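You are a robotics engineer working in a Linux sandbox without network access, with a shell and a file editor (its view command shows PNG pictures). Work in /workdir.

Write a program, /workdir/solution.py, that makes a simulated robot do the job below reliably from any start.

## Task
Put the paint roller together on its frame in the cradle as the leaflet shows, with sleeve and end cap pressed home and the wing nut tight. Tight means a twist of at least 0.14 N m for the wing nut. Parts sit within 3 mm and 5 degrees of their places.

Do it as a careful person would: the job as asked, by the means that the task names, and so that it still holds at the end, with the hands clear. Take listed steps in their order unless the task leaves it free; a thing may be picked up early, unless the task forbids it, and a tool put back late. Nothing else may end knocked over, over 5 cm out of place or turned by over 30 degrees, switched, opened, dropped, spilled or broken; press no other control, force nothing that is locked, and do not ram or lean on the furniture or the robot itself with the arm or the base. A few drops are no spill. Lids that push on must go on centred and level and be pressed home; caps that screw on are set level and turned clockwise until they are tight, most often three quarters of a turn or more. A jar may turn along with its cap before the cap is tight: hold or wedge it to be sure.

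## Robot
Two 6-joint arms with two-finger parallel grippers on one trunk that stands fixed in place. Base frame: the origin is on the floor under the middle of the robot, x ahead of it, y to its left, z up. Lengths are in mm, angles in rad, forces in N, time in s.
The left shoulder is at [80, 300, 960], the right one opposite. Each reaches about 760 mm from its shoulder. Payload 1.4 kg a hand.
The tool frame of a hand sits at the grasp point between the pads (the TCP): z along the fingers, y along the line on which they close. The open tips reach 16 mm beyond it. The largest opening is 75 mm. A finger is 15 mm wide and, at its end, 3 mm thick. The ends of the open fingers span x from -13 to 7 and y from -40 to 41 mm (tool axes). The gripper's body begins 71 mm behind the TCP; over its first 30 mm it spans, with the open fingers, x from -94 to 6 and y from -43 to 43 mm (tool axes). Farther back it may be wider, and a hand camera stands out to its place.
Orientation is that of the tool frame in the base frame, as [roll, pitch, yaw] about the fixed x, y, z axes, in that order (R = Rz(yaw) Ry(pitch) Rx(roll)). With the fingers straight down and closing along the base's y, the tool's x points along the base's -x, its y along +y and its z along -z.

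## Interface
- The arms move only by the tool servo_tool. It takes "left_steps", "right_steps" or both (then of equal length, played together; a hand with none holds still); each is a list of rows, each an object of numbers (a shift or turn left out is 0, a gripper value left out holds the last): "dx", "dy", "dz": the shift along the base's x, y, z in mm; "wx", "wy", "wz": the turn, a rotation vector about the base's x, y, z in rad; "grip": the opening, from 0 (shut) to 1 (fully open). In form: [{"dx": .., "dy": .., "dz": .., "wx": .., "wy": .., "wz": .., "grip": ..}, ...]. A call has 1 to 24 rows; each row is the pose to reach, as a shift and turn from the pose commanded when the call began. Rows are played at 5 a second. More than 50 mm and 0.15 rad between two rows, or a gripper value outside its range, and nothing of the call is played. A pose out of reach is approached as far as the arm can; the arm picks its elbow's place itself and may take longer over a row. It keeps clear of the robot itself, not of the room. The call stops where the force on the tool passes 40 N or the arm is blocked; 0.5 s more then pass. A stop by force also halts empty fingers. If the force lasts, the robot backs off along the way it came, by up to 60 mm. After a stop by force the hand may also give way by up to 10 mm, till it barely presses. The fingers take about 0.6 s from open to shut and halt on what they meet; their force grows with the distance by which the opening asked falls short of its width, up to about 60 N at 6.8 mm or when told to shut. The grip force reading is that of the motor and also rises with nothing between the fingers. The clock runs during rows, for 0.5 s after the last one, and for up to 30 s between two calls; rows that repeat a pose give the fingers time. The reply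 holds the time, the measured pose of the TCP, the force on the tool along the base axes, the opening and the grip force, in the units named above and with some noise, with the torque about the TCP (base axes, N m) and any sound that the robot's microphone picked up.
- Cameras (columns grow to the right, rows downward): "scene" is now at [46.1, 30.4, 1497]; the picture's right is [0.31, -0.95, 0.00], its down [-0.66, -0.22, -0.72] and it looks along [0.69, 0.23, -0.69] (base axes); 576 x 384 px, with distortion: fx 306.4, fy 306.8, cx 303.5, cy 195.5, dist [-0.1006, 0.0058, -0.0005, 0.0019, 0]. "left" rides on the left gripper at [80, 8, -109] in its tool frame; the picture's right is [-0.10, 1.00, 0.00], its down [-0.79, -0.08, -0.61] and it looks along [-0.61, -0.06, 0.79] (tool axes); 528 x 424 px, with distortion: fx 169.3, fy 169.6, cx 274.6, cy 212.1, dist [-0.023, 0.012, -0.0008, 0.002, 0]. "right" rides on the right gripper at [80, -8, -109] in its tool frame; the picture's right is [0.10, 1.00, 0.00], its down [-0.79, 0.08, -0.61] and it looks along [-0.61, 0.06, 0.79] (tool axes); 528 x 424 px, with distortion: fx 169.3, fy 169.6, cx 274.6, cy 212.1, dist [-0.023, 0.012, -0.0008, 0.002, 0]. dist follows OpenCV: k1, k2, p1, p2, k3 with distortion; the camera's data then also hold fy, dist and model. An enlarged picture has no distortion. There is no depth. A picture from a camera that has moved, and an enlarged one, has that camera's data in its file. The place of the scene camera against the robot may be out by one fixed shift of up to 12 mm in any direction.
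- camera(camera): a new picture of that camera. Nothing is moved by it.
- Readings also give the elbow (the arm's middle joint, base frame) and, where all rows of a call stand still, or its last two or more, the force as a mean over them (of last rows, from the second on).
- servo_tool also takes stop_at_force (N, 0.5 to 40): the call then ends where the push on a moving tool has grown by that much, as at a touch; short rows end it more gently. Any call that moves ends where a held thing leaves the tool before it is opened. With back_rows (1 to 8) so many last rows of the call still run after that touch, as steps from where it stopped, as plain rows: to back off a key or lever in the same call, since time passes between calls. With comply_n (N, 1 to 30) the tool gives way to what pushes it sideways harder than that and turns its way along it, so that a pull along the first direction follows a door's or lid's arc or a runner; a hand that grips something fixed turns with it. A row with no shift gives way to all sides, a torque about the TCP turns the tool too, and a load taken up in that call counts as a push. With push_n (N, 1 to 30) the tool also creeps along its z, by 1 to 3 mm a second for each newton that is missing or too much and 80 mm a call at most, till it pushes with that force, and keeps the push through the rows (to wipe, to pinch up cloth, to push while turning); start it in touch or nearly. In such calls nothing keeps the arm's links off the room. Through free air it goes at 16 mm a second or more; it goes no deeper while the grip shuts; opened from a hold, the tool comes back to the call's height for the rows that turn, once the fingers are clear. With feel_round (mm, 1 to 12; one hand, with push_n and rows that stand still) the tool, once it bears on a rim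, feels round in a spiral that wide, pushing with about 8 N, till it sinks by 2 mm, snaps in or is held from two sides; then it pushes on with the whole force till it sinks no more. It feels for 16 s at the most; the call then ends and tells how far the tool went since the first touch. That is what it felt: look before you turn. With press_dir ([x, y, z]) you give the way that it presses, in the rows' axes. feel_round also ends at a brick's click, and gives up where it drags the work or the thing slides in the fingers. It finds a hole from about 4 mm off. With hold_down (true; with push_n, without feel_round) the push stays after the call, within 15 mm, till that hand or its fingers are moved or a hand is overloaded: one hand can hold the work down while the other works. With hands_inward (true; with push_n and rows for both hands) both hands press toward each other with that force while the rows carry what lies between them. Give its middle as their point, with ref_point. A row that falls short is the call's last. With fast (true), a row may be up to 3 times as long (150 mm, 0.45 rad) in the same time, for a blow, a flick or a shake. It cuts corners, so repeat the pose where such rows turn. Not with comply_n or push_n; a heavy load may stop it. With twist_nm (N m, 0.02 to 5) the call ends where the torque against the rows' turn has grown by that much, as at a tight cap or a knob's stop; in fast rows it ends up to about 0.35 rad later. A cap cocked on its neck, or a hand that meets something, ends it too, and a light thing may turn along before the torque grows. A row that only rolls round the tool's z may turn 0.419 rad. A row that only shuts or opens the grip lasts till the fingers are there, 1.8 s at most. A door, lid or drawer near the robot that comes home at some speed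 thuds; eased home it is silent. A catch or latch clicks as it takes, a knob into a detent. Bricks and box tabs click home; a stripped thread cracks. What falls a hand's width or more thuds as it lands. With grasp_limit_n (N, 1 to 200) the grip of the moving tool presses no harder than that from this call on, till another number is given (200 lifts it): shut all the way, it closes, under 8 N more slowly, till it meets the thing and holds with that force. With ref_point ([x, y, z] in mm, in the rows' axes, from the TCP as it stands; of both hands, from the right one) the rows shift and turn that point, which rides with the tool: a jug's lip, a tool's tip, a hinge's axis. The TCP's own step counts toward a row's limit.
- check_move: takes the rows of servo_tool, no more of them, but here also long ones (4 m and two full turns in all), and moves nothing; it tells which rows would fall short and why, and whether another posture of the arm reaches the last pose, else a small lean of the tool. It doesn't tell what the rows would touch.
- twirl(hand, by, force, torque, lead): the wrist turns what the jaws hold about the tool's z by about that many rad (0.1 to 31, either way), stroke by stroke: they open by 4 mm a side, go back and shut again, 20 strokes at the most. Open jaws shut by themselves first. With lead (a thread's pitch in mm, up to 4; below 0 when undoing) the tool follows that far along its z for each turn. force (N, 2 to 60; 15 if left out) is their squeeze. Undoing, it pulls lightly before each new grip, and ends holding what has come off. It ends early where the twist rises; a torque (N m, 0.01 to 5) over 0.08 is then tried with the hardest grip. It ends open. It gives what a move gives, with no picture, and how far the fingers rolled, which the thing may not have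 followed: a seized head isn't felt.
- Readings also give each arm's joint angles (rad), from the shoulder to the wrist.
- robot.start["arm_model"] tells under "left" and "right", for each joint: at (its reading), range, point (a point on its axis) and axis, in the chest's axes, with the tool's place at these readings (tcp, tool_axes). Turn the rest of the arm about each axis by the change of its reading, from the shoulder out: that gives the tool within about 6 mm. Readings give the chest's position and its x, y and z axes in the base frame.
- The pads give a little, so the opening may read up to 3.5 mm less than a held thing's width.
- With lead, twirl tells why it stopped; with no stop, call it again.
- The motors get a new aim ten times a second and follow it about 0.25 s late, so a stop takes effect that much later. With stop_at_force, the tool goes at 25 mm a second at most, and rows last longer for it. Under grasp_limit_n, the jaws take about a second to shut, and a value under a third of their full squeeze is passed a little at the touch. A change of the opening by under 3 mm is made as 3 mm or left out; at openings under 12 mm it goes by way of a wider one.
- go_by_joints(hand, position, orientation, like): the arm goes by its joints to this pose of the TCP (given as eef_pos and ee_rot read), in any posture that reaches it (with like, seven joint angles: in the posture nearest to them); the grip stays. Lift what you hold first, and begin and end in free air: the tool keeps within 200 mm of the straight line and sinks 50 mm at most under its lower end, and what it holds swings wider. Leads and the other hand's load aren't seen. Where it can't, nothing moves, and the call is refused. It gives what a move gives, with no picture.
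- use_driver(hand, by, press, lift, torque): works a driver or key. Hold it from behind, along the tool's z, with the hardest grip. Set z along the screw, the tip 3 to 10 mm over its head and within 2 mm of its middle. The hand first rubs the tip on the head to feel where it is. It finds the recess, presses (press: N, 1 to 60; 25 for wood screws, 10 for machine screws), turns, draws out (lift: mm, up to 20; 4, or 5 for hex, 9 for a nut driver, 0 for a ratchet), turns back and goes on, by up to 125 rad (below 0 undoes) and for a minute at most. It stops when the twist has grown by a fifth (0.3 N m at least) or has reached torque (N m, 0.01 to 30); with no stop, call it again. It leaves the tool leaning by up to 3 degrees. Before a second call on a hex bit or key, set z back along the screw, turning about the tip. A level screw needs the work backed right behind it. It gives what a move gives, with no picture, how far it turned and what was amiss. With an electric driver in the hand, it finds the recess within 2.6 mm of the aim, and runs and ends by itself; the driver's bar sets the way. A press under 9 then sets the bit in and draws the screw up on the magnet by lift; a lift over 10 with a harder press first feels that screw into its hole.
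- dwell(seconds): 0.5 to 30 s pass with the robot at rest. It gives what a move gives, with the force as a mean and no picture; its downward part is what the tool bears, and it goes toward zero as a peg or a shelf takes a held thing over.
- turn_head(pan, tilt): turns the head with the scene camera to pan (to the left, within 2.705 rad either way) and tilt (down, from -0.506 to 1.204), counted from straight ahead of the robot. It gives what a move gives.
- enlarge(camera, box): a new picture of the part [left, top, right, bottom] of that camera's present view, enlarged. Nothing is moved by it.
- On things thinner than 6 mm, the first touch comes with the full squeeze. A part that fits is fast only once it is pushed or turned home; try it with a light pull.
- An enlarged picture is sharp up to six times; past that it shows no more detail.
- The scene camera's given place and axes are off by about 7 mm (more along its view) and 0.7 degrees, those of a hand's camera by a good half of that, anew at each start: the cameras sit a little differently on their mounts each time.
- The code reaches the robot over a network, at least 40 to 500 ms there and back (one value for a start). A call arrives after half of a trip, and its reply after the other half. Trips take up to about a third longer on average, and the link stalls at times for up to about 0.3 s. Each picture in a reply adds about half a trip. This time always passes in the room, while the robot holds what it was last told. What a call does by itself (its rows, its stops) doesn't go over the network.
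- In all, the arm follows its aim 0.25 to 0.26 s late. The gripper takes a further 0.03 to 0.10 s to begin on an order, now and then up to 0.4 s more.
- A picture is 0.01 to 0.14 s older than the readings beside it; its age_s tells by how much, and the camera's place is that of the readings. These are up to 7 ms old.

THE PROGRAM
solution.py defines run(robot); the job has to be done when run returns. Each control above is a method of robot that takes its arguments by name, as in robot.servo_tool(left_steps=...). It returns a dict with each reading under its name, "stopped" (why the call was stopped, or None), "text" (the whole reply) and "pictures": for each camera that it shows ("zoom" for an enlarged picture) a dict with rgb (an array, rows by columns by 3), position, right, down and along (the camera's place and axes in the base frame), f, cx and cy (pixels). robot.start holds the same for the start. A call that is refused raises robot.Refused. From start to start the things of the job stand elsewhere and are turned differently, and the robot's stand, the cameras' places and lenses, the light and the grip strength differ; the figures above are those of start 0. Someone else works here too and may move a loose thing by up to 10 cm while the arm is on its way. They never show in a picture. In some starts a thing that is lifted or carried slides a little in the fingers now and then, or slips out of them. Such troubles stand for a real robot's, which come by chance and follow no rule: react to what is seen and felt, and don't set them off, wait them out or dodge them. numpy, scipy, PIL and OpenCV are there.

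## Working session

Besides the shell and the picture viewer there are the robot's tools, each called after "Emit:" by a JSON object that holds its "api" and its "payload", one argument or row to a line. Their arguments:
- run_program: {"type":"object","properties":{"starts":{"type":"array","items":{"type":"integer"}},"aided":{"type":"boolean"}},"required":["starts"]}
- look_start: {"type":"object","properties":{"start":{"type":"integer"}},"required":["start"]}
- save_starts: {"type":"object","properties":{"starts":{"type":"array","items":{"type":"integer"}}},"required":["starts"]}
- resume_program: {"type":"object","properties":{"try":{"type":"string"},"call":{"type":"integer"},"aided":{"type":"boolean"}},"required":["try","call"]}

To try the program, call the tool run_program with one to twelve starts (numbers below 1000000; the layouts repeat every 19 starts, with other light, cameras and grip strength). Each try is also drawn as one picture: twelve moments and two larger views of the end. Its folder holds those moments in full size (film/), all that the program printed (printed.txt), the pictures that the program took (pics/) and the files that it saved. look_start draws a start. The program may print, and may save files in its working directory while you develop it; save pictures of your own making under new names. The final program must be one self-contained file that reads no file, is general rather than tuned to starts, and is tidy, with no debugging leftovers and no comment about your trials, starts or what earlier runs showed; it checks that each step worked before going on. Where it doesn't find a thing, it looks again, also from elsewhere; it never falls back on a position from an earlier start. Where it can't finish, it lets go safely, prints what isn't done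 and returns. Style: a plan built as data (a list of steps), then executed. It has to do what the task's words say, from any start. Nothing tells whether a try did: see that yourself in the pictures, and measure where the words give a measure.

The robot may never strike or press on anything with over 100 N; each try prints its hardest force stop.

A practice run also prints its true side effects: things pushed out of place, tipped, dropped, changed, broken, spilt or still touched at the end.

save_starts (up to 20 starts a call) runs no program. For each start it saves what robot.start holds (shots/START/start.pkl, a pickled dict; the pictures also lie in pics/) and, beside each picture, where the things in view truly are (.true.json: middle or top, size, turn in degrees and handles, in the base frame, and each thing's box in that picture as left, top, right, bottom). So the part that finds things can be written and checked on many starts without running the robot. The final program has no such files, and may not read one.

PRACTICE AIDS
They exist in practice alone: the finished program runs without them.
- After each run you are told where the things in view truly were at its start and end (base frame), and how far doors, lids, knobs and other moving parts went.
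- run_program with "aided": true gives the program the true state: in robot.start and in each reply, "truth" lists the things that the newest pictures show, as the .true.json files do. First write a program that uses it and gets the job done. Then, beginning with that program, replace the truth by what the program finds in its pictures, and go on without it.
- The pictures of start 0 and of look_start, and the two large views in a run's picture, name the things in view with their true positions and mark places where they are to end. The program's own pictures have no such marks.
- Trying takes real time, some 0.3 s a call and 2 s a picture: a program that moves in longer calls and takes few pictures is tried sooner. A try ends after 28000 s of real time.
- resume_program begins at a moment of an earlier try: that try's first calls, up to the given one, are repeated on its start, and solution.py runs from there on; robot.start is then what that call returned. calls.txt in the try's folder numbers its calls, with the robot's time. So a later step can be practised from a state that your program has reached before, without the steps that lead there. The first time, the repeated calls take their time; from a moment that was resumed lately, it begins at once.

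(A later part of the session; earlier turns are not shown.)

```bash
cd /workdir; cat src/p1* src/p2* src/p3*
```

```text
"""Assembles the paint roller on its frame: hub, spacer tube, sleeve, end cap, bush and wing nut.

The arms are soft and their readings are off, so all work goes by sight.  The outlines of known
shapes are fitted in the pictures, and one Kalman filter keeps the poses of the things together
with the errors of the arms and cameras.  Lengths are in mm, angles in rad, poses 4 x 4 matrices.
"""
import contextlib
import functools
import itertools
from dataclasses import dataclass

import cv2
import numpy as np
from scipy.spatial import ConvexHull
from scipy.spatial.transform import Rotation

X, Y, Z = np.eye(3)
DEG = np.pi / 180
HANDS = ("left", "right")


# ------------------------------------------------------------------------------------- geometry

def norm(v):
    return float(np.sqrt(np.sum(np.square(v))))


def unit(v):
    return v / np.maximum(np.linalg.norm(v, axis=-1, keepdims=True), 1e-12)


def rot(v):
    return cv2.Rodrigues(np.asarray(v, float))[0]


def rotvec(R):
    return Rotation.from_matrix(R).as_rotvec()


def angle(a, b):
    return float(np.arctan2(norm(np.cross(a, b)), np.dot(a, b)))


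def wrap(a, period=2 * np.pi):
    return (a + period / 2) % period - period / 2


def swing(a, b):
    """The smallest rotation that takes direction a to direction b."""
    return rot(unit(np.cross(a, b)) * angle(a, b))


def pose(p=(0, 0, 0), R=np.eye(3)):
    T = np.eye(4)
    T[:3, :3], T[:3, 3] = R, p
    return T


def turn(v):
    return pose(R=rot(v))


def nudge(d):
    """The pose of a shift d[:3] and a rotation vector d[3:]."""
    return pose(d[:3], rot(d[3:]))


def offset(A, B):
    """The nudge that takes pose A to pose B, in the axes of A."""
    D = inv(A) @ B
    return np.r_[D[:3, 3], rotvec(D[:3, :3])]


def inv(T):
    return pose(-T[:3, :3].T @ T[:3, 3], T[:3, :3].T)


def adjoint(T):
    """The matrix that turns a nudge in the axes of pose T into a twist in the outer axes."""
    R = T[:3, :3]
    return np.block([[R, np.cross(T[:3, 3], R.T).T], [0 * R, R]])


def root(cov):
    """A matrix that turns unit noise into noise of this covariance."""
    values, vectors = np.linalg.eigh(cov)
    return vectors * np.sqrt(np.maximum(values, 0))


def apply(T, points):
    return np.asarray(points, float) @ T[:3, :3].T + T[:3, 3]


def lean(heading, tilt, roll=0.0):
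    """The tool's axes with the fingers tilted from straight down toward a heading."""
    return rot(Z * heading) @ rot(Y * (np.pi - tilt)) @ rot(Z * roll)


def yaw_of(T):
    """How far a pose is turned about the upright, going by its y axis."""
    return float(np.arctan2(-T[0, 1], T[1, 1]))


def lathe(*profile, sides=48):
    """The corners of a body of revolution about z with a profile of (radius, height)."""
    a = np.arange(sides) * 2 * np.pi / sides
    return np.array([(r * np.cos(t), r * np.sin(t), z) for r, z in profile for t in a])


def box(xs, ys, zs):
    return np.array(list(itertools.product(xs, ys, zs)), float)


class Solid:
    """A union of convex pieces, each given by its corners, with points along their edges.

    Bores are (radius, height, facing) of a round mouth in a face that looks up (1) or down (-1).
    With creases, sharp edges count as outline even where both their faces are in view.
    """

    def __init__(self, *pieces, bores=(), creases=False, spacing=0.8):
        self.pieces, self.corners = pieces, np.vstack(pieces)
        self.centre = (self.corners.min(0) + self.corners.max(0)) / 2
        self.planes, rows = [], []
        for corners in pieces:
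            hull = ConvexHull(corners)
            self.planes.append(np.unique(hull.equations.round(5), axis=0))
            for i, j in itertools.product(range(len(hull.simplices)), range(3)):
                k = hull.neighbors[i, j]
                n1, n2 = hull.equations[i, :3], hull.equations[k, :3]
                if k > i and n1 @ n2 < 0.9999:
                    a, b = corners[np.delete(hull.simplices[i], j)]
                    count = max(1, round(norm(b - a) / spacing))
                    points = a + np.outer((np.arange(count) + 0.5) / count, b - a)
                    rows.append(np.c_[points, np.tile(np.r_[unit(b - a), n1, n2], (count, 1))])
        rows = np.vstack(rows)
        touching = sum((rows[:, :3] @ p[:, :3].T + p[:, 3]).max(1) < 0.02 for p in self.planes)
        rows = [rows[touching < 2]]
        for radius, height, facing in bores:
            points = lathe((radius, height), sides=40)
            rows.append(np.c_[points, unit(np.cross(Z, points)), np.tile(np.r_[Z, Z] * facing, (40, 1))])
        self.points, self.along, self.side1, self.side2 = np.split(np.vstack(rows), 4, axis=1)
        bend = (self.side1 * self.side2).sum(1)
        self.marked = (bend > 0.99999) | (creases & (bend < 0.3))

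    def outline(self, eye):
        """Points of the pieces' outlines as seen from eye, with their directions and outward normals."""
        view = unit(eye - self.points)
        a, b = (view * self.side1).sum(1), (view * self.side2).sum(1)
        keep = (a * b < 0) | (self.marked & (np.minimum(a, b) > 0.2))
        return self.points[keep], self.along[keep], unit((self.side1 + self.side2)[keep])

    def fences(self):
        """A few planes round each piece."""
        facings = np.vstack([lathe((1, 0), sides=16), Z, -Z])
        return [planes if len(planes) < 18 else np.c_[facings, -(corners @ facings.T).max(0)]
                for planes, corners in zip(self.planes, self.pieces)]

    def gap(self, points):
        """How far each point is outside the solid, at least."""
        return np.min([(points @ fence[:, :3].T + fence[:, 3]).max(-1) for fence in self.fences], axis=0)

    @functools.lru_cache(maxsize=64)
    def dots(self, spacing):
        """Points spread over the surface."""
        found = []
        for corners in self.pieces:
            for triangle in corners[ConvexHull(corners).simplices]:
                n = int(np.linalg.norm(triangle - np.roll(triangle, 1, 0), axis=1).max() / spacing) + 1
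                found += [np.array([i, j, n - i - j]) @ triangle / n for i in range(n + 1) for j in range(n + 1 - i)]
        found = np.vstack([self.corners, found])
        return found[np.unique((found / spacing).round(), axis=0, return_index=True)[1]]

    def hides(self, eye, points, margin=0.0):
        """Whether the solid, grown by margin, lies between the eye and each point."""
        hidden = np.zeros(len(points), bool)
        for planes in self.planes:
            start = planes[:, :3] @ eye + planes[:, 3] - margin
            slope = (points - eye) @ planes[:, :3].T
            t = -start / np.where(np.abs(slope) < 1e-9, 1e-9, slope)
            enter = np.where(slope < 0, t, 0).max(1, initial=0)
            hidden |= enter < np.where(slope < 0, 1, t).min(1, initial=1)
        return hidden


# --------------------------------------------------------------------------------------- shapes

TABLE = 740.0                       # height of the table's top
COLLAR, AXLE_TOP = 52.6, 194.0      # heights over the table
NUT = "wing nut"
FLIP, LIE = turn(Y * np.pi), turn(Y * np.pi / 2)


@dataclass(frozen=True)
class Hold:
    """A place for the fingers on a part.  Only plain ones, across its axis, serve for mounting it."""

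    station: float              # height on the part's axis
    depth: float                # how far that lies behind the fingertips
    width: float                # between the fingers
    side: float = 0             # how far off the axis: on the wall, with one finger in the bore
    roll: float = 0             # how far the fingers' line is turned toward the axis

    @property
    def plain(self):
        return not self.side and not self.roll

    @property
    def point(self):
        """The middle between the pads.  A finger that slants into a bore is centred in it."""
        return np.array([7 if self.side else 0, self.side, self.station])

    @property
    def tilts(self):
        """The angles that the fingers may make with the part's axis."""
        return (np.arange(40, 61, 4) if self.side else np.arange(-148, 149, 4)) * DEG

    @property
    def opening(self):
        return min(self.width + 22, 75)

    @property
    def entry(self):
        """The way along the part's axis by which the fingers come in."""
        return 24 if self.side else 0


@dataclass
class Part:
    """A part's solid has its origin in the middle of its lower face, and z up as assembled."""

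    solid: Solid
    colours: str                # how it may look: "yellow", "dark" or "light"
    seat: float                 # height over the table at which its lower face belongs
    holds: list                 # the best first
    squeeze: float = 25         # N
    reversible: bool = False    # the same either way up
    mouth: float = AXLE_TOP     # height at which it begins to be guided
    snug: float = 0             # how far above its seat it stays till it is pressed or screwed home
    winged: bool = False        # not round

    def __post_init__(self):
        self.height = self.solid.corners[:, 2].max()
        self.radius = self.solid.corners[:, 1].max()
        self.width = self.holds[0].width

    def rests(self):
        """The ways it can rest on the table, upright and lying first: the pose of each, and the period of its yaw."""
        rests = [(np.eye(4), np.pi if self.winged else 0), (LIE, np.pi if self.reversible else 2 * np.pi)]
        if not self.reversible:
            rests.append((FLIP, rests[0][1]))
        if self.winged:
            rests += [(LIE @ turn(Z * roll), 2 * np.pi) for roll in (-0.37, 0.37)]
        middle = pose(-Z * self.height / 2)
        return [(pose(-Z * apply(T @ middle, self.solid.corners)[:, 2].min()) @ T @ middle, period)
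                for T, period in rests]


def wing(side):
    outline = [(7, 0.9), (13.1, 2.25), (19.7, 11.55), (19.1, 18.6), (17.4, 20.1), (13, 20.9), (10.6, 19.1), (7, 10)]
    return np.array([(x, side * r, z) for r, z in outline for x in (-1.6, 1.6)])


PARTS = {
    "hub": Part(Solid(lathe((24.6, 0), (25, 0.4), (25, 9.6), (24.6, 10)), lathe((18.8, 9), (18.8, 21), (17.3, 24)),
                      bores=[(4.6, 24, 1)]),
                "dark", COLLAR, [Hold(19.5, 5, 37.6)]),
    "spacer tube": Part(Solid(lathe((10.7, 0), (11, 0.3), (11, 71.2), (10.7, 71.5))),
                        "light", COLLAR + 24, [Hold(52, 8, 22), Hold(40, 8, 22), Hold(62, 6, 22)], reversible=True),
    "sleeve": Part(Solid(lathe((24.7, 0), (26, 1.5), (28.2, 5), (28.2, 95), (26, 98.5), (24.7, 100)),
                         bores=[(20.4, 0, -1), (20.4, 100, 1)]),
                   "light", COLLAR + 10, [Hold(station, 13, 56) for station in (60, 74, 46)]
                   + [Hold(92, 6, 14, side) for side in (-21, 21)],
                   squeeze=15, reversible=True, mouth=COLLAR + 24, snug=12),
    "end cap": Part(Solid(lathe((17.25, 0), (18.75, 3), (18.75, 15)), lathe((22.7, 14), (23, 14.3), (23, 24.6), (21.6, 26)),
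                          bores=[(4.6, 26, 1)]),
                    "yellow", COLLAR + 96, [Hold(22.5, 5, 46)], snug=12),
    "bush": Part(Solid(lathe((10.5, 0), (11, 0.5), (11, 8.5), (10.5, 9)), spacing=0.5),
                 "yellow", COLLAR + 122, [Hold(9, 5, 22), Hold(4.5, 5, 22)], reversible=True),
    NUT: Part(Solid(lathe((8.9, 0), (8.9, 10.6)), wing(1), wing(-1), bores=[(5.3, 0, -1), (5.3, 10.6, 1)],
                    creases=True, spacing=0.5),
              "light or dark", COLLAR + 132.7, [Hold(station, 5, 40) for station in (14.5, 11.5, 8.5)]
              + [Hold(8, 4, 14, roll=roll) for roll in (-np.pi / 2, np.pi / 2)], snug=7.5, winged=True),
}

SHANK = pose(Z * 113.3, rot(X * np.pi / 2))
HANDLE = apply(SHANK, lathe((8, 91), (13, 110), (13, 205), (8, 217), sides=24))
BEND = apply(SHANK, lathe((4, 60), (4, 92), sides=16))
SOLIDS = {name: part.solid for name, part in PARTS.items()} | {
    "cradle": Solid(box((-39.7, 39.7), (-201, 40.5), (0, 16)), box((-22, 22), (-144.5, 20), (15, 49)),
                    box((-25.5, 25.5), (-174.6, -144.5), (15, 121)), HANDLE, BEND,
                    lathe((4, 45), (4, 105), sides=16) - Y * 57.4, creases=True, spacing=1.5),
    "axle": Solid(lathe((11, 49), (11, COLLAR)), lathe((4, 50), (4, 185), sides=32),
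                  lathe((3.75, 184), (3.75, 192.5), (3, AXLE_TOP), sides=32)),
    "leaflet": Solid(apply(turn(Y * 30 * DEG), box((0, 3), (-210, 210), (0, 306))), spacing=3),
}


@functools.cache
def assembly(*names):
    """The axle with some parts on their seats, as one solid."""
    return Solid(*SOLIDS["axle"].pieces, *[piece + Z * PARTS[name].seat for name in names for piece in SOLIDS[name].pieces])


@functools.lru_cache(maxsize=64)
def gripper(width):
    """The fingers at an opening, in tool axes."""
    tip = [(x, y, 16) for x in (6.3, -5) for y in (0, 2.8)]
    kink = [(6.3, 0, -11.1), (6.3, 7.6, -11.1), (-15.8, 0, 4), (-15.8, 4.3, 4)]
    heel = [(6.3, 2.9, -50), (6.3, 23.7, -50), (-64.4, 2.9, -50), (-64.4, 19.9, -50)]
    carriage = box((-80, 6.3), (-5, 25), (-75, -50.5))
    return Solid(*[(np.array(piece) + Y * width / 2) * [1, side, 1]
                   for piece in (tip + kink, kink + heel, carriage) for side in (1, -1)])


BLIND = Solid(box((-94, 8), (-66, 66), (-105, -46)), spacing=50)    # the fingers' slide, at any opening
PALM = Solid(box((-94, 7), (-43, 43), (-105, -68)), box((-80, -8), (-36, 36), (-200, -100)),
             box((0, 80), (-20, 20), (-128, -104)), box((72, 104), (-23, 23), (-136, -102)), spacing=50)
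LIMBS = {1: Solid(box((-45, 45), (-45, 45), (60, 300)), spacing=50),
         2: Solid(box((-90, 40), (-45, 45), (-40, 280)), spacing=50),
         3: Solid(box((-70, 35), (-40, 40), (-35, 110)), spacing=50), 6: PALM}


# --------------------------------------------------------------------------------------- vision

class Picture:
    """A picture with its lens.  Camera axes: x to the right, y down, z along the view."""

    BLURS = (5, 2.5, 1.2)

    def __init__(self, camera, data):
        self.camera, self.rgb = camera, data["rgb"]
        self.size = np.array(self.rgb.shape[1::-1])
        self.reported = pose(data["position"], rot(rotvec(np.c_[data["right"], data["down"], data["along"]])))
        self.f = np.array([data["f"], data.get("fy", data["f"])])
        self.c = np.array([data["cx"], data["cy"]])
        self.dist = np.array(data.get("dist", np.zeros(5)), float)
        self.smooth = cv2.GaussianBlur(self.rgb.astype(np.float32), (0, 0), 0.8)
        self.faint = 1.5 + 1.5 * np.median(np.linalg.norm(np.diff(self.smooth[::4], axis=1), axis=2))

    def project(self, points):
        depth = np.maximum(points[..., 2], 0.3 * np.linalg.norm(points, axis=-1))
        x, y = points[..., 0] / depth, points[..., 1] / depth
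        k1, k2, p1, p2, _ = self.dist
        r2 = np.minimum(x * x + y * y, 4.5)
        gain = 1 + k1 * r2 + k2 * r2 * r2
        u = x * gain + 2 * p1 * x * y + p2 * (r2 + 2 * x * x)
        v = y * gain + 2 * p2 * x * y + p1 * (r2 + 2 * y * y)
        return np.stack([u, v], -1) * self.f + self.c

    def contains(self, pixels, margin=0):
        return np.all((pixels >= margin) & (pixels <= self.size - 1 - margin), axis=-1)

    def colours(self, pixels):
        pixels = pixels.astype(np.float32)
        return cv2.remap(self.smooth, pixels[..., 0], pixels[..., 1], cv2.INTER_LINEAR,
                         borderMode=cv2.BORDER_REPLICATE)

    def strength(self, contrast):
        """How surely a change of colour per pixel is an edge, from 0 to 1."""
        return contrast ** 2 / (contrast ** 2 + self.faint ** 2)

    def edge_maps(self):
        """For each blur and each of eight directions of the normal, how near an edge each pixel is."""
        down, right = np.gradient(self.smooth, axis=(0, 1))
        maps = {blur: [] for blur in self.BLURS}
        for a in np.arange(8) * np.pi / 8:
            c, s = float(np.cos(a)), float(np.sin(a))
            across, along = [np.linalg.norm(right * u + down * v, axis=2) for u, v in ((c, s), (-s, c))]
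            sides = [cv2.warpAffine(across, np.array([[1, 0, k * c], [0, 1, k * s]]), tuple(self.size)) for k in (-1, 1)]
            edges = self.strength(np.maximum(across - 2 * along, 0)) * (across >= np.maximum(*sides))
            clutter = cv2.blur(edges, (41, 41))
            for blur in self.BLURS:
                near = 2.5 * blur * cv2.GaussianBlur(edges, (0, 0), blur)
                maps[blur].append(np.minimum(near, 1) - 0.6 * np.minimum(2.5 * blur * clutter, 1))
        return {blur: np.array(layers) for blur, layers in maps.items()}


class Outline:
    """The outline that a solid at pose T (camera axes) shows in a picture, past other solids."""

    def __init__(self, picture, solid, T, others, most=250):
        self.picture, self.T = picture, T
        points, along, out = solid.outline(inv(T)[:3, 3])
        pixels = picture.project(apply(T, points))
        keep = np.flatnonzero(picture.contains(pixels, 4) & (apply(T, points)[:, 2] > 20))
        keep = keep[np.unique((pixels[keep] // 3) @ [1, 4096], return_index=True)[1]]
        keep = np.random.default_rng(0).permutation(keep)[:2 * most]
        keep = keep[~solid.hides(inv(T)[:3, 3], points[keep] + 0.1 * out[keep])]
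        for other, place, margin in others:
            back = inv(place)
            keep = keep[~other.hides(back[:3, 3], apply(back @ T, points[keep]), margin)]
        keep = keep[:most]
        self.points, self.pixels = points[keep], pixels[keep]
        self.normals = unit(self.flow(along[keep]))[:, ::-1] * [1, -1]
        self.normals[(self.normals * self.flow(out[keep])).sum(1) < 0] *= -1

    def __len__(self):
        return len(self.points)

    def flow(self, shift):
        """How the pixels move as the points move by a multiple of shift."""
        return (self.picture.project(apply(self.T, self.points + 1e-4 * shift)) - self.pixels) * 1e4

    def flows(self):
        """How the pixels move for each of the six nudges of the solid."""
        return np.stack([self.flow(a) for a in np.eye(3)] + [self.flow(np.cross(a, self.points)) for a in np.eye(3)], 2)

    def profiles(self, steps):
        """The colours across the outline, at these steps along the normals."""
        lines = self.pixels[:, None] + steps[:, None] * self.normals[:, None]
        tangent = (self.normals[:, ::-1] * [1, -1])[:, None]
        return sum(self.picture.colours(lines + k * tangent) for k in (-1.2, 0, 1.2)) / 3

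    def edges(self, reach):
        """For each point, the distance to the likeliest edge within reach and that edge's strength."""
        steps = np.arange(-np.ceil(reach) - 2, np.ceil(reach) + 2.1, 0.5)
        colours = self.profiles(steps)
        contrast = np.linalg.norm(colours[:, 2:] - colours[:, :-2], axis=2)
        a, b, c = contrast[:, :-2], contrast[:, 1:-1], contrast[:, 2:]
        steps = steps[2:-2]
        merit = np.where((b >= a) & (b > c), b / (b + 15), 0) * np.exp(-(steps / reach) ** 2)
        best = (np.arange(len(self)), merit.argmax(1))
        a, b, c = a[best], b[best], c[best]
        fine = np.clip(0.5 * (a - c) / np.minimum(a - 2 * b + c, -1e-6), -0.5, 0.5)
        return steps[best[1]] + 0.5 * fine, self.picture.strength(b) * (merit[best] > 0)

    def search(self, cov, wanted=3):
        """Nudges of this covariance that lay the outline on edges: the best few, each with a score."""
        rng, spread = np.random.default_rng(0), root(cov)
        flows = self.flows() @ spread
        motion = np.einsum("nij,nik->jk", flows, flows) / len(self)
        cells = np.sqrt(np.linalg.det(np.eye(6) + motion / self.picture.BLURS[0] ** 2))
        draws = 1.2 * rng.standard_normal((int(np.clip(150 * cells, 600, 30000)), 6))
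        layer = np.round(np.arctan2(self.normals[:, 1], self.normals[:, 0]) / (np.pi / 8)).astype(int) % 8
        for blur in self.picture.BLURS + self.picture.BLURS[-1:]:
            pixels = (draws @ flows.reshape(-1, 6).T).reshape(len(draws), -1, 2) + self.pixels
            u, v = np.clip(pixels + 0.5, 0, self.picture.size - 1).astype(int).T
            scores = self.picture.edge_maps[blur][layer[:, None], v, u].mean(0) - 0.004 * (draws ** 2).sum(1)
            order = np.argsort(-scores)[:min(300, len(draws) // 15)]
            best, scores = draws[order], scores[order]
            jitter = root(np.linalg.inv(np.eye(6) + motion / (0.5 * blur) ** 2))
            draws = np.vstack([best, np.repeat(best, 14, 0) + rng.standard_normal((14 * len(best), 6)) @ jitter.T])
        found = []
        while len(best) and len(found) < wanted:
            found.append((scores[0], spread @ best[0]))
            apart = np.einsum("ij,jk,ik->i", best - best[0], motion, best - best[0]) > 3 ** 2
            best, scores = best[apart], scores[apart]
        return found


class Fit:
    """A solid's pose refined on a picture's edges, from a first nudge off the expected pose T.

    Its support is the share of the outline that lies on edges.  What the picture tells about a
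    nudge of the outline is the matrix `information` with the vector `pull`.
    """

    def __init__(self, picture, solid, T, cov, others, first):
        self.nudge, self.support, self.merit = first, 0.0, -np.inf
        for reach in (5, 4, 3, 2.5, 2, 2):
            self.outline = outline = Outline(picture, solid, T @ nudge(self.nudge), others)
            if len(outline) < 15:
                return
            middle = outline.points.mean(0)
            blur = np.hypot(0.3, 0.06 * picture.f[0] / norm(apply(outline.T, middle)))
            gaps, strength = outline.edges(reach)
            weights = strength / (1 + (gaps / (blur * reach / 1.5)) ** 2) ** 2 / blur ** 2 * min(1, 50 / len(outline))
            # Two more unknowns take up errors of the solid's size and of where an edge seems to lie.
            size = (outline.flow(outline.points - middle) * outline.normals).sum(1)
            J = np.c_[np.einsum("ni,nij->nj", outline.normals, outline.flows()), 0.002 * size, np.full(len(gaps), 0.3)]
            H, g = J.T @ (J * weights[:, None]) + np.diag([0] * 6 + [1, 1]), J.T @ (weights * gaps)
            share = H[:6, 6:] @ np.linalg.inv(H[6:, 6:])
            self.information = H[:6, :6] - share @ H[6:, :6]
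            self.pull = g[:6] - share @ g[6:]
            self.nudge = cov @ np.linalg.solve(np.eye(6) + self.information @ cov, self.pull + self.information @ self.nudge)
        self.support = float(np.mean(strength * np.exp(-(gaps / (3 * blur)) ** 2)))
        self.surprise = self.nudge @ np.linalg.solve(cov + 1e-10 * np.eye(6), self.nudge)
        self.merit = self.support - 0.004 * self.surprise

    def colour(self):
        """The colour just inside the outline: yellow, or else dark or light against what is round it."""
        inside, outside = np.median(self.outline.profiles(np.array([-3.0, 6.0])), axis=0)
        if inside[0] > 1.8 * inside[2]:
            return "yellow"
        return "dark" if inside.sum() < 0.7 * outside.sum() else "light"
```

```bash
cd /workdir; cat src/p4* src/p5*
```

```text
# ----------------------------------------------------------------------------------------- arms

class Trouble(Exception):
    """A step didn't go as it should."""


class Stopped(Trouble):
    """An arm met resistance and didn't follow its aim."""


def hinge(axis, angles, shift=(0, 0, 0)):
    """The poses of a shift followed by turns about the x, y or z axis (0, 1 or 2)."""
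    T = np.tile(pose(shift), np.shape(angles) + (1, 1))
    i, j = (axis + 1) % 3, (axis + 2) % 3
    T[..., i, i] = T[..., j, j] = np.cos(angles)
    T[..., j, i], T[..., i, j] = np.sin(angles), -np.sin(angles)
    return T


class Arm:
    """An arm's kinematics and its moves, which allow for the friction of the soft joints.

    The joint angles q are the shoulder's yaw, three pitches from upright, and the wrist's yaw and roll.
    """

    USED = [0, 1, 3, 4, 5, 6]
    AXES = [2, 1, 1, 1, 0, 2]
    FRICTION = np.array([6, 20, 16, 22, 11, 12]) * 1e-3     # the lead of the aim at which a joint slips
    STIFFNESS = np.array([80, 80, 80, 10, 10, 10]) * 1e3     # N mm per rad of lead
    OPENING = 75.0

    def __init__(self, robot, hand):
        self.robot, self.hand = robot, hand
        model = robot.start["arm_model"][hand]
        chest = pose(robot.start["chest position"], np.array(robot.start["chest axes"]).T)
        points = apply(chest, model["point"])[self.USED]
        axes = unit(np.array(model["axis"])[self.USED] @ chest[:3, :3].T)
        tool = chest @ pose(model["tcp"], rot(rotvec(np.array(model["tool_axes"]).T)))
        wrist = points[5] + axes[5] * ((points[4] - points[5]) @ axes[5])
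        self.base = np.r_[points[0, :2], points[1, 2]]
        self.lengths = np.linalg.norm(np.diff([self.base, *points[1:4], wrist], axis=0), axis=1)
        self.tail = -apply(inv(tool), wrist)
        q = self.solve(tool)
        sign = np.sign([link[:3, i] @ axis for link, i, axis in zip(self.links(q), self.AXES, axes)])
        travel = (np.array(model["range"]).T - model["at"])[:, self.USED]
        self.low, self.high = np.sort(q + sign * travel, axis=0)
        self.low[2] = max(self.low[2], 0.2)
        self.kick = np.tile(1.3 * self.FRICTION, (2, 1))
        self.q, self.travel = q, np.zeros(6)
        self.read(robot.start)
        self.aim, self.astray = self.q, True

    def links(self, q):
        """The poses of the six links and of the tool."""
        shifts = [self.base, X * self.lengths[0], *np.outer(self.lengths[1:], Z), 0 * Z]
        frames = [np.eye(4)]
        for i, (axis, shift) in enumerate(zip(self.AXES, shifts)):
            frames.append(frames[-1] @ hinge(axis, q[..., i], shift))
        return frames[1:] + [frames[-1] @ pose(self.tail)]

    def tool(self, q):
        return self.links(q)[-1]

    def solve(self, T):
        """The joint angles for tool poses; NaN where they are beyond the arm's length."""
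        offside, upper, fore, short = self.lengths
        wrist = T[..., :3, 3] - T[..., :3, :3] @ self.tail - self.base
        yaw = np.arctan2(wrist[..., 1], wrist[..., 0])
        M = hinge(2, -yaw) @ T
        pitch = np.arctan2(M[..., 0, 2], M[..., 2, 2]) % (2 * np.pi)
        out = np.hypot(wrist[..., 0], wrist[..., 1]) - offside - short * np.sin(pitch)
        up = wrist[..., 2] - short * np.cos(pitch)
        bend = (out ** 2 + up ** 2 - upper ** 2 - fore ** 2) / (2 * upper * fore)
        elbow = np.arccos(np.where(np.abs(bend) < 1, bend, np.nan))
        shoulder = np.arctan2(out, up) - np.arctan2(fore * np.sin(elbow), upper + fore * np.cos(elbow))
        return np.stack([yaw, shoulder, elbow, pitch - shoulder - elbow,
                         -np.arcsin(np.clip(M[..., 1, 2], -1, 1)), np.arctan2(M[..., 1, 0], M[..., 1, 1])], -1)

    def leeway(self, q):
        """How far the joints are from their nearest limit; negative out of reach."""
        return np.nan_to_num(np.minimum(q - self.low, self.high - q).min(-1), nan=-1)

    def jacobian(self, q, point):
        """The shift of a point of the tool and the tool's turn for each joint, in base axes."""
        *links, tool = self.links(q)
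        axes = np.array([link[:3, i] for link, i in zip(links, self.AXES)])
        levers = apply(tool, point) - np.array([link[:3, 3] for link in links])
        return np.vstack([np.cross(axes, levers).T, axes.T])

    def arrive(self, tool):
        q = self.solve(tool)
        self.q, self.travel = q, self.travel + np.maximum(np.abs(q - self.q) - 0.0005, 0)

    def read(self, reply):
        axes = Rotation.from_euler("xyz", reply[self.hand + "_ee_rot"]).as_matrix()
        self.arrive(pose(reply[self.hand + "_eef_pos"], axes))
        self.readings = list(reply[self.hand + "_joint angles"])
        self.width, self.squeeze = reply[self.hand + "_width"], reply[self.hand + "_finger_force"]
        self.twist = reply[self.hand + "_ft_torque"][2]

    def synchronise(self):
        """Commands the present pose outright if the aim isn't known exactly, as after a stop.  For free air only."""
        if self.astray:
            T = self.tool(self.q)
            self.aim, self.astray = self.q, False
            self.read(self.robot.go_by_joints(hand=self.hand, position=T[:3, 3].tolist(), like=self.readings,
                                              orientation=Rotation.from_matrix(T[:3, :3]).as_euler("xyz").tolist()))

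    def stride(self, path):
        """The length of each step along a path of joint angles, in units of the longest row."""
        T = self.tool(path)
        turned = np.arccos(np.clip(((T[1:, :3, :3] * T[:-1, :3, :3]).sum((1, 2)) - 1) / 2, -1, 1))
        return np.maximum(np.linalg.norm(np.diff(T[:, :3, 3], axis=0), axis=1) / 50, turned / 0.15)

    def play(self, aims, width=None, **options):
        """Sends aims for the joints as rows, with the fingers' opening."""
        aims = np.vstack([self.aim, np.clip(aims, self.low + 0.02, self.high - 0.02)])
        strides = self.stride(aims) / (3 if options.get("fast") else 1)
        aims = np.vstack([np.linspace(a, b, 2 + int(1.1 * n))[1:] for a, b, n in zip(aims, aims[1:], strides)])
        grip = {} if width is None else {"grip": float(np.clip(width / self.OPENING, 0, 1))}
        for first in range(0, len(aims), 24):
            start, rows = self.tool(self.aim), []
            for self.aim in aims[first:first + 24]:
                T = self.tool(self.aim)
                step = np.r_[T[:3, 3] - start[:3, 3], rotvec(T[:3, :3] @ start[:3, :3].T)]
                rows.append(dict(zip(("dx", "dy", "dz", "wx", "wy", "wz"), step.tolist()), **grip))
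            reply = self.robot.servo_tool(**{self.hand + "_steps": rows}, **options)
            self.read(reply)
            if reply["stopped"]:
                self.aim, self.astray = self.q, True
                raise Stopped(reply["stopped"])

    def follow(self, path, pace=0.7, width=None, rest=1):
        """Moves along a path of joint angles, the aims leading by the friction.  Pace 1 is the fastest."""
        path = np.vstack([self.q, path])
        path = np.vstack([path[:1]] + [np.linspace(a, b, 5)[1:] for a, b in zip(path, path[1:])])
        along = np.r_[0, np.cumsum(self.stride(path) + 1e-9)]
        rows = int(np.ceil(1.25 * along[-1] / pace)) + 1
        speeds = np.minimum(np.minimum(np.arange(rows) + 1, rows - np.arange(rows) - 0.5), 2.5)
        marks = np.r_[0, np.cumsum(speeds)] / speeds.sum() * along[-1]
        aims = np.stack([np.interp(marks, along, joint) for joint in path.T], 1)
        steps, lead = np.diff(aims, axis=0), np.zeros(6)
        for aim, step in zip(aims[1:], steps):
            lead = np.clip(lead + 3 * step, -0.75 * self.FRICTION, 0.75 * self.FRICTION)
            aim += lead
        self.play(np.vstack([aims[1:], aims[[-1] * rest]]), width)

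    def fingers(self, width, rows=2, **options):
        self.play([self.q] * rows, width, **options)

    def grip(self, squeeze):
        """Shuts the fingers till they hold with a force, or move no more."""
        for _ in range(5):
            before = self.width
            self.fingers(0, rows=6, grasp_limit_n=squeeze)
            if self.squeeze > 0.7 * squeeze or before - self.width < 1:
                break

    def push(self, force, point):
        """A short, firm push with a point of the tool, each joint led by its share of the force."""
        start = self.q
        lead = force @ self.jacobian(start, point)[:3] / self.STIFFNESS
        lead += np.clip(10 * lead, -0.7 * self.FRICTION, 0.7 * self.FRICTION)
        with contextlib.suppress(Stopped):
            self.play(start + np.outer([0.5, 1, 1, 1, 0.5, 0], lead), fast=True)

    def jog(self, step):
        """Moves the stuck joints by a few mrad with a short kick, and learns how hard a kick each needs."""
        start, way = self.q, (step > 0).astype(int)
        need = self.kick[way, range(6)]
        self.play([start + np.sign(step) * need + 1.5 * step, start + 0.5 * step, start + 0.5 * step])
        short = np.sign(step) * (step - (self.q - start))
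        stuck = (step != 0) & (np.abs(self.q - start) < 0.0004)
        need = need + np.clip(0.7 * short, -0.15 * self.FRICTION, 0.2 * self.FRICTION) + 0.1 * self.FRICTION * stuck
        self.kick[way, range(6)] = np.clip(need, 0.4 * self.FRICTION, 3.5 * self.FRICTION)

    def miss(self, goal, point, tolerance):
        """How far a point of the tool and its turn are from the goal's, in units of six tolerances."""
        return norm(self.jacobian(goal, point) @ (goal - self.q) / tolerance)

    def settle(self, goal, point, tolerance, tries=12):
        """Jogs till a point of the tool and its turn are as at the goal, within six tolerances."""
        coarseness = np.array([4, 3, 3, 2.5, 1, 1.5]) * 1e-3
        J = self.jacobian(goal, point) / np.array(tolerance)[:, None]
        for _ in range(tries):
            miss = J @ (goal - self.q)
            if norm(miss) < 1:
                break
            options = []
            for used in itertools.product((False, True), repeat=6):
                step, used = np.zeros(6), np.array(used)
                step[used] = np.linalg.lstsq(J[:, used], miss, rcond=None)[0]
                scatter = np.linalg.norm(J, axis=0) * used * (0.5 * coarseness + 0.25 * np.abs(step))
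                options.append((norm(np.r_[miss - J @ step, scatter]) + 1e3 * (not used.any()), tuple(step)))
            self.jog(np.array(min(options)[1]))


# ---------------------------------------------------------------------------------------- world

class World:
    """What is known of the things, cameras and arms: poses in a tree, with one covariance of all errors.

    An arm stands a little off its place.  Its joints have lasting offsets, sag under their load,
    and have a play that changes whenever they move.
    """

    NAMES = [hand + what for hand in HANDS for what in (" base", " offset", " sag", " play", "", " camera")]
    NAMES += ["scene camera", *SOLIDS, "stack"]
    OFFSET = np.array([25, 25, 30, 50, 35, 40]) * 1e-3
    SAG = np.array([0, 5, 7, 15, 15, 0]) * 1e-3
    PLAY = np.array([3.5, 1, 1, 1.5, 2, 2.5]) * 1e-3
    WANDER = 0.002

    def __init__(self, robot):
        self.robot, self.arms = robot, {hand: Arm(robot, hand) for hand in HANDS}
        self.blocks = {name: slice(6 * i, 6 * i + 6) for i, name in enumerate(self.NAMES)}
        self.cov = np.zeros((6 * len(self.NAMES),) * 2)
        self.values, self.parents, self.mounts, self.grasps, self.table = {}, {}, {}, {}, None
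        self.lenses = {camera: Picture(camera, data) for camera, data in robot.start["pictures"].items()}
        for hand, arm in self.arms.items():
            self.mounts[hand] = inv(arm.tool(arm.q)) @ self.lenses[hand].reported
            self.put(hand + " base", None, np.eye(4), [15] * 3 + [0.015] * 3, arm.base)
            self.put(hand, hand + " base", np.eye(4), [1.5] * 3 + [0.005] * 3)
            self.put(hand + " camera", hand, self.mounts[hand], [4] * 3 + [0.007] * 3)
            for what, spread in ((" offset", self.OFFSET), (" sag", self.SAG), (" play", self.PLAY)):
                self.values[hand + what] = np.zeros(6)
                self.loosen(hand + what, spread)
            # For all that, the fingertips are read to within some millimetres.
            J = self.between(None, hand)[1][:3]
            self.cov -= self.cov @ J.T @ np.linalg.solve(J @ self.cov @ J.T + 10 ** 2 * np.eye(3), J @ self.cov)

    def loosen(self, name, spread, axes=np.eye(4)):
        """Adds uncertainty, with the six spreads given along axes in the thing's own frame."""
        noise = adjoint(axes) * spread
        self.cov[self.blocks[name], self.blocks[name]] += noise @ noise.T

    def forget(self, name):
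        self.cov[self.blocks[name]] = self.cov[:, self.blocks[name]] = 0
        self.values.pop(name, None)
        self.parents.pop(name, None)

    def put(self, name, parent, T, spread, about=(0, 0, 0)):
        """Sets a thing at pose T in its parent's frame, with spreads along the parent's axes about a point."""
        self.forget(name)
        self.values[name], self.parents[name] = T, parent
        self.loosen(name, spread, pose(about, T[:3, :3].T))

    @contextlib.contextmanager
    def supposing(self):
        """Undoes whatever is put meanwhile."""
        before = self.cov.copy(), dict(self.values), dict(self.parents)
        try:
            yield
        finally:
            self.cov, self.values, self.parents = before

    def children(self, parent):
        return [name for name in PARTS if name in self.parents and self.parents[name] == parent]

    def error(self, hand, q):
        """The true joint angles less those read, and the levers on which the joints sag."""
        levers = self.arms[hand].jacobian(q, -100 * Z)[2] / 150
        return self.values[hand + " offset"] + self.values[hand + " play"] + self.values[hand + " sag"] * levers, levers

    def chain(self, name):
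        """A thing's pose in the base frame, and its twist there for each of the errors."""
        if name is None:
            return np.eye(4), np.zeros((6, len(self.cov)))
        T, J = self.chain(self.parents[name])
        if name in HANDS:
            arm = self.arms[name]
            error, levers = self.error(name, arm.q)
            tool = arm.tool(arm.q + error)
            screws = adjoint(T) @ arm.jacobian(arm.q + error, inv(tool)[:3, 3])
            J[:, self.blocks[name + " offset"]] = J[:, self.blocks[name + " play"]] = screws
            J[:, self.blocks[name + " sag"]] = screws * levers
            T = T @ tool
        T = T @ self.values[name]
        J[:, self.blocks[name]] = adjoint(T)
        return T, J

    def joints(self, hand, T):
        """The joint readings at which the tool is truly at poses T (near one another, for the sag)."""
        q = self.arms[hand].solve(inv(self.values[hand + " base"]) @ T @ inv(self.values[hand]))
        return q - self.error(hand, np.nan_to_num(q.reshape(-1, 6)[-1]))[0]

    def place(self, name):
        return self.chain(name)[0]

    def between(self, viewer, name):
        """A thing's pose in another's frame, and its nudge for each of the errors."""
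        (A, JA), (B, JB) = self.chain(viewer), self.chain(name)
        return inv(A) @ B, adjoint(inv(B)) @ (JB - JA)

    def age(self):
        """Lets the joints' errors change with how far the joints have moved."""
        for hand, arm in self.arms.items():
            keep, block = np.exp(-arm.travel / 0.005), self.blocks[hand + " play"]
            self.values[hand + " play"] *= keep
            self.cov[block] *= keep[:, None]
            self.cov[:, block] *= keep
            self.loosen(hand + " play", self.PLAY * np.sqrt(1 - keep ** 2))
            self.loosen(hand + " offset", self.WANDER * np.sqrt(np.full(6, arm.travel.max())))
            arm.travel = np.zeros(6)

    def learn(self, viewer, name, seen, information, pull):
        """The filter's update, iterated, for a thing seen at a pose in the viewer's frame."""
        before, change = dict(self.values), np.zeros(len(self.cov))
        for _ in range(3):
            T, J = self.between(viewer, name)
            gain = self.cov @ J.T @ np.linalg.inv(np.eye(6) + information @ J @ self.cov @ J.T)
            change = gain @ (pull + information @ (J @ change - offset(seen, T)))
            for key, value in before.items():
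                step = change[self.blocks[key]]
                self.values[key] = value @ nudge(step) if value.ndim == 2 else value + step
        self.cov -= gain @ information @ J @ self.cov
        self.cov = (self.cov + self.cov.T) / 2

    def turn_head(self, pan, tilt):
        self.robot.turn_head(pan=pan, tilt=tilt)
        picture = self.shoot("scene")
        self.put("scene camera", None, picture.reported, [10] * 3 + [0.012] * 3)
        return picture

    def shoot(self, camera, points=None, margin=12):
        """A new picture: the camera's whole view, or enlarged round some points."""
        if points is None:
            data = self.robot.camera(camera=camera)["pictures"][camera]
        else:
            lens = self.lenses[camera]
            pixels = lens.project(apply(inv(self.place(camera + " camera")), points))
            low, high = pixels.min(0) - margin, pixels.max(0) + margin
            half = np.clip(np.max((high - low) / lens.size), 1 / 6, 0.8) * lens.size / 2
            middle = np.clip((low + high) / 2, half, lens.size - half)
            corners = np.r_[middle - half, middle + half].round().astype(int).tolist()
            data = self.robot.enlarge(camera=camera, box=corners)["pictures"]["zoom"]
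        picture = Picture(camera, data)
        if camera in HANDS:
            self.arms[camera].arrive(picture.reported @ inv(self.mounts[camera]))
        self.age()
        return picture

    def seated(self):
        """The round parts that are at their places on the axle."""
        return [name for name in self.children("axle")
                if abs(self.values[name][2, 3] - PARTS[name].seat) < 2 and not PARTS[name].winged]

    def solid(self, name):
        if name == "stack":
            return assembly(*self.seated())
        return gripper(round(self.arms[name].width, 1)) if name in HANDS else SOLIDS[name]

    def limbs(self, hand, q):
        """The solids of an arm with their true poses at joint readings q, the fingers last."""
        arm = self.arms[hand]
        links = [self.values[hand + " base"] @ link for link in arm.links(q + self.error(hand, arm.q)[0])]
        links[-1] = links[-1] @ self.values[hand]
        return [(solid, links[i]) for i, solid in LIMBS.items()] + [(self.solid(hand), links[-1])]

    def screens(self, camera, name=None):
        """The solids that may hide a thing from a camera, each with its pose there and a margin."""
        own = ["axle", *self.seated()] if name == "stack" else [name]
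        found = [(SOLIDS[other], self.place(other), 0.7) for other in SOLIDS if other in self.values and other not in own]
        for hand, arm in self.arms.items():
            *limbs, (fingers, T) = self.limbs(hand, arm.q)
            found += [(BLIND, T, 0)] + [(*limb, 0) for limb in limbs if hand != camera]
            found += [(fingers, T, 0.5 if hand == camera else 2)] * (hand != name)
        back = inv(self.place(camera + " camera"))
        return [(solid, back @ T, margin) for solid, T, margin in found]

    def match(self, picture, name, guesses):
        """The best fit of a thing in a picture, from among guesses of its place as put() takes them."""
        others, trials = self.screens(picture.camera, name), []
        for guess in guesses:
            if guess:
                self.put(name, *guess)
            T, J = self.between(picture.camera + " camera", name)
            cov, outline = J @ self.cov @ J.T, Outline(picture, self.solid(name), T, others, most=100)
            if len(outline) >= 15:
                trials += [(score, first, guess, T, cov) for score, first in outline.search(cov)]
        best = None
        for _, first, guess, T, cov in sorted(trials, key=lambda trial: -trial[0])[:3 + len(guesses) // 8]:
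            fit = Fit(picture, self.solid(name), T, cov, others, first)
            fit.name, fit.guess = name, guess
            best = fit if best is None or fit.merit > best.merit else best
        return best

    def accept(self, fit):
        if fit.guess:
            self.put(fit.name, *fit.guess)
        self.learn(fit.outline.picture.camera + " camera", fit.name, fit.outline.T, fit.information, fit.pull)

    def see(self, picture, name, guesses=(None,), least=0.45):
        """Fits a thing in a picture and learns from it.  Tells whether it is there; None if it can't be in view."""
        with self.supposing():
            fit = self.match(picture, name, guesses)
        if fit is None or fit.merit == -np.inf:
            return None
        if fit.merit >= least:
            self.accept(fit)
        return bool(fit.merit >= least)

    def look(self, camera, name, **options):
        """Takes an enlarged picture of a thing and fits it there."""
        return self.see(self.shoot(camera, apply(self.place(name), self.solid(name).corners)), name, **options)
```

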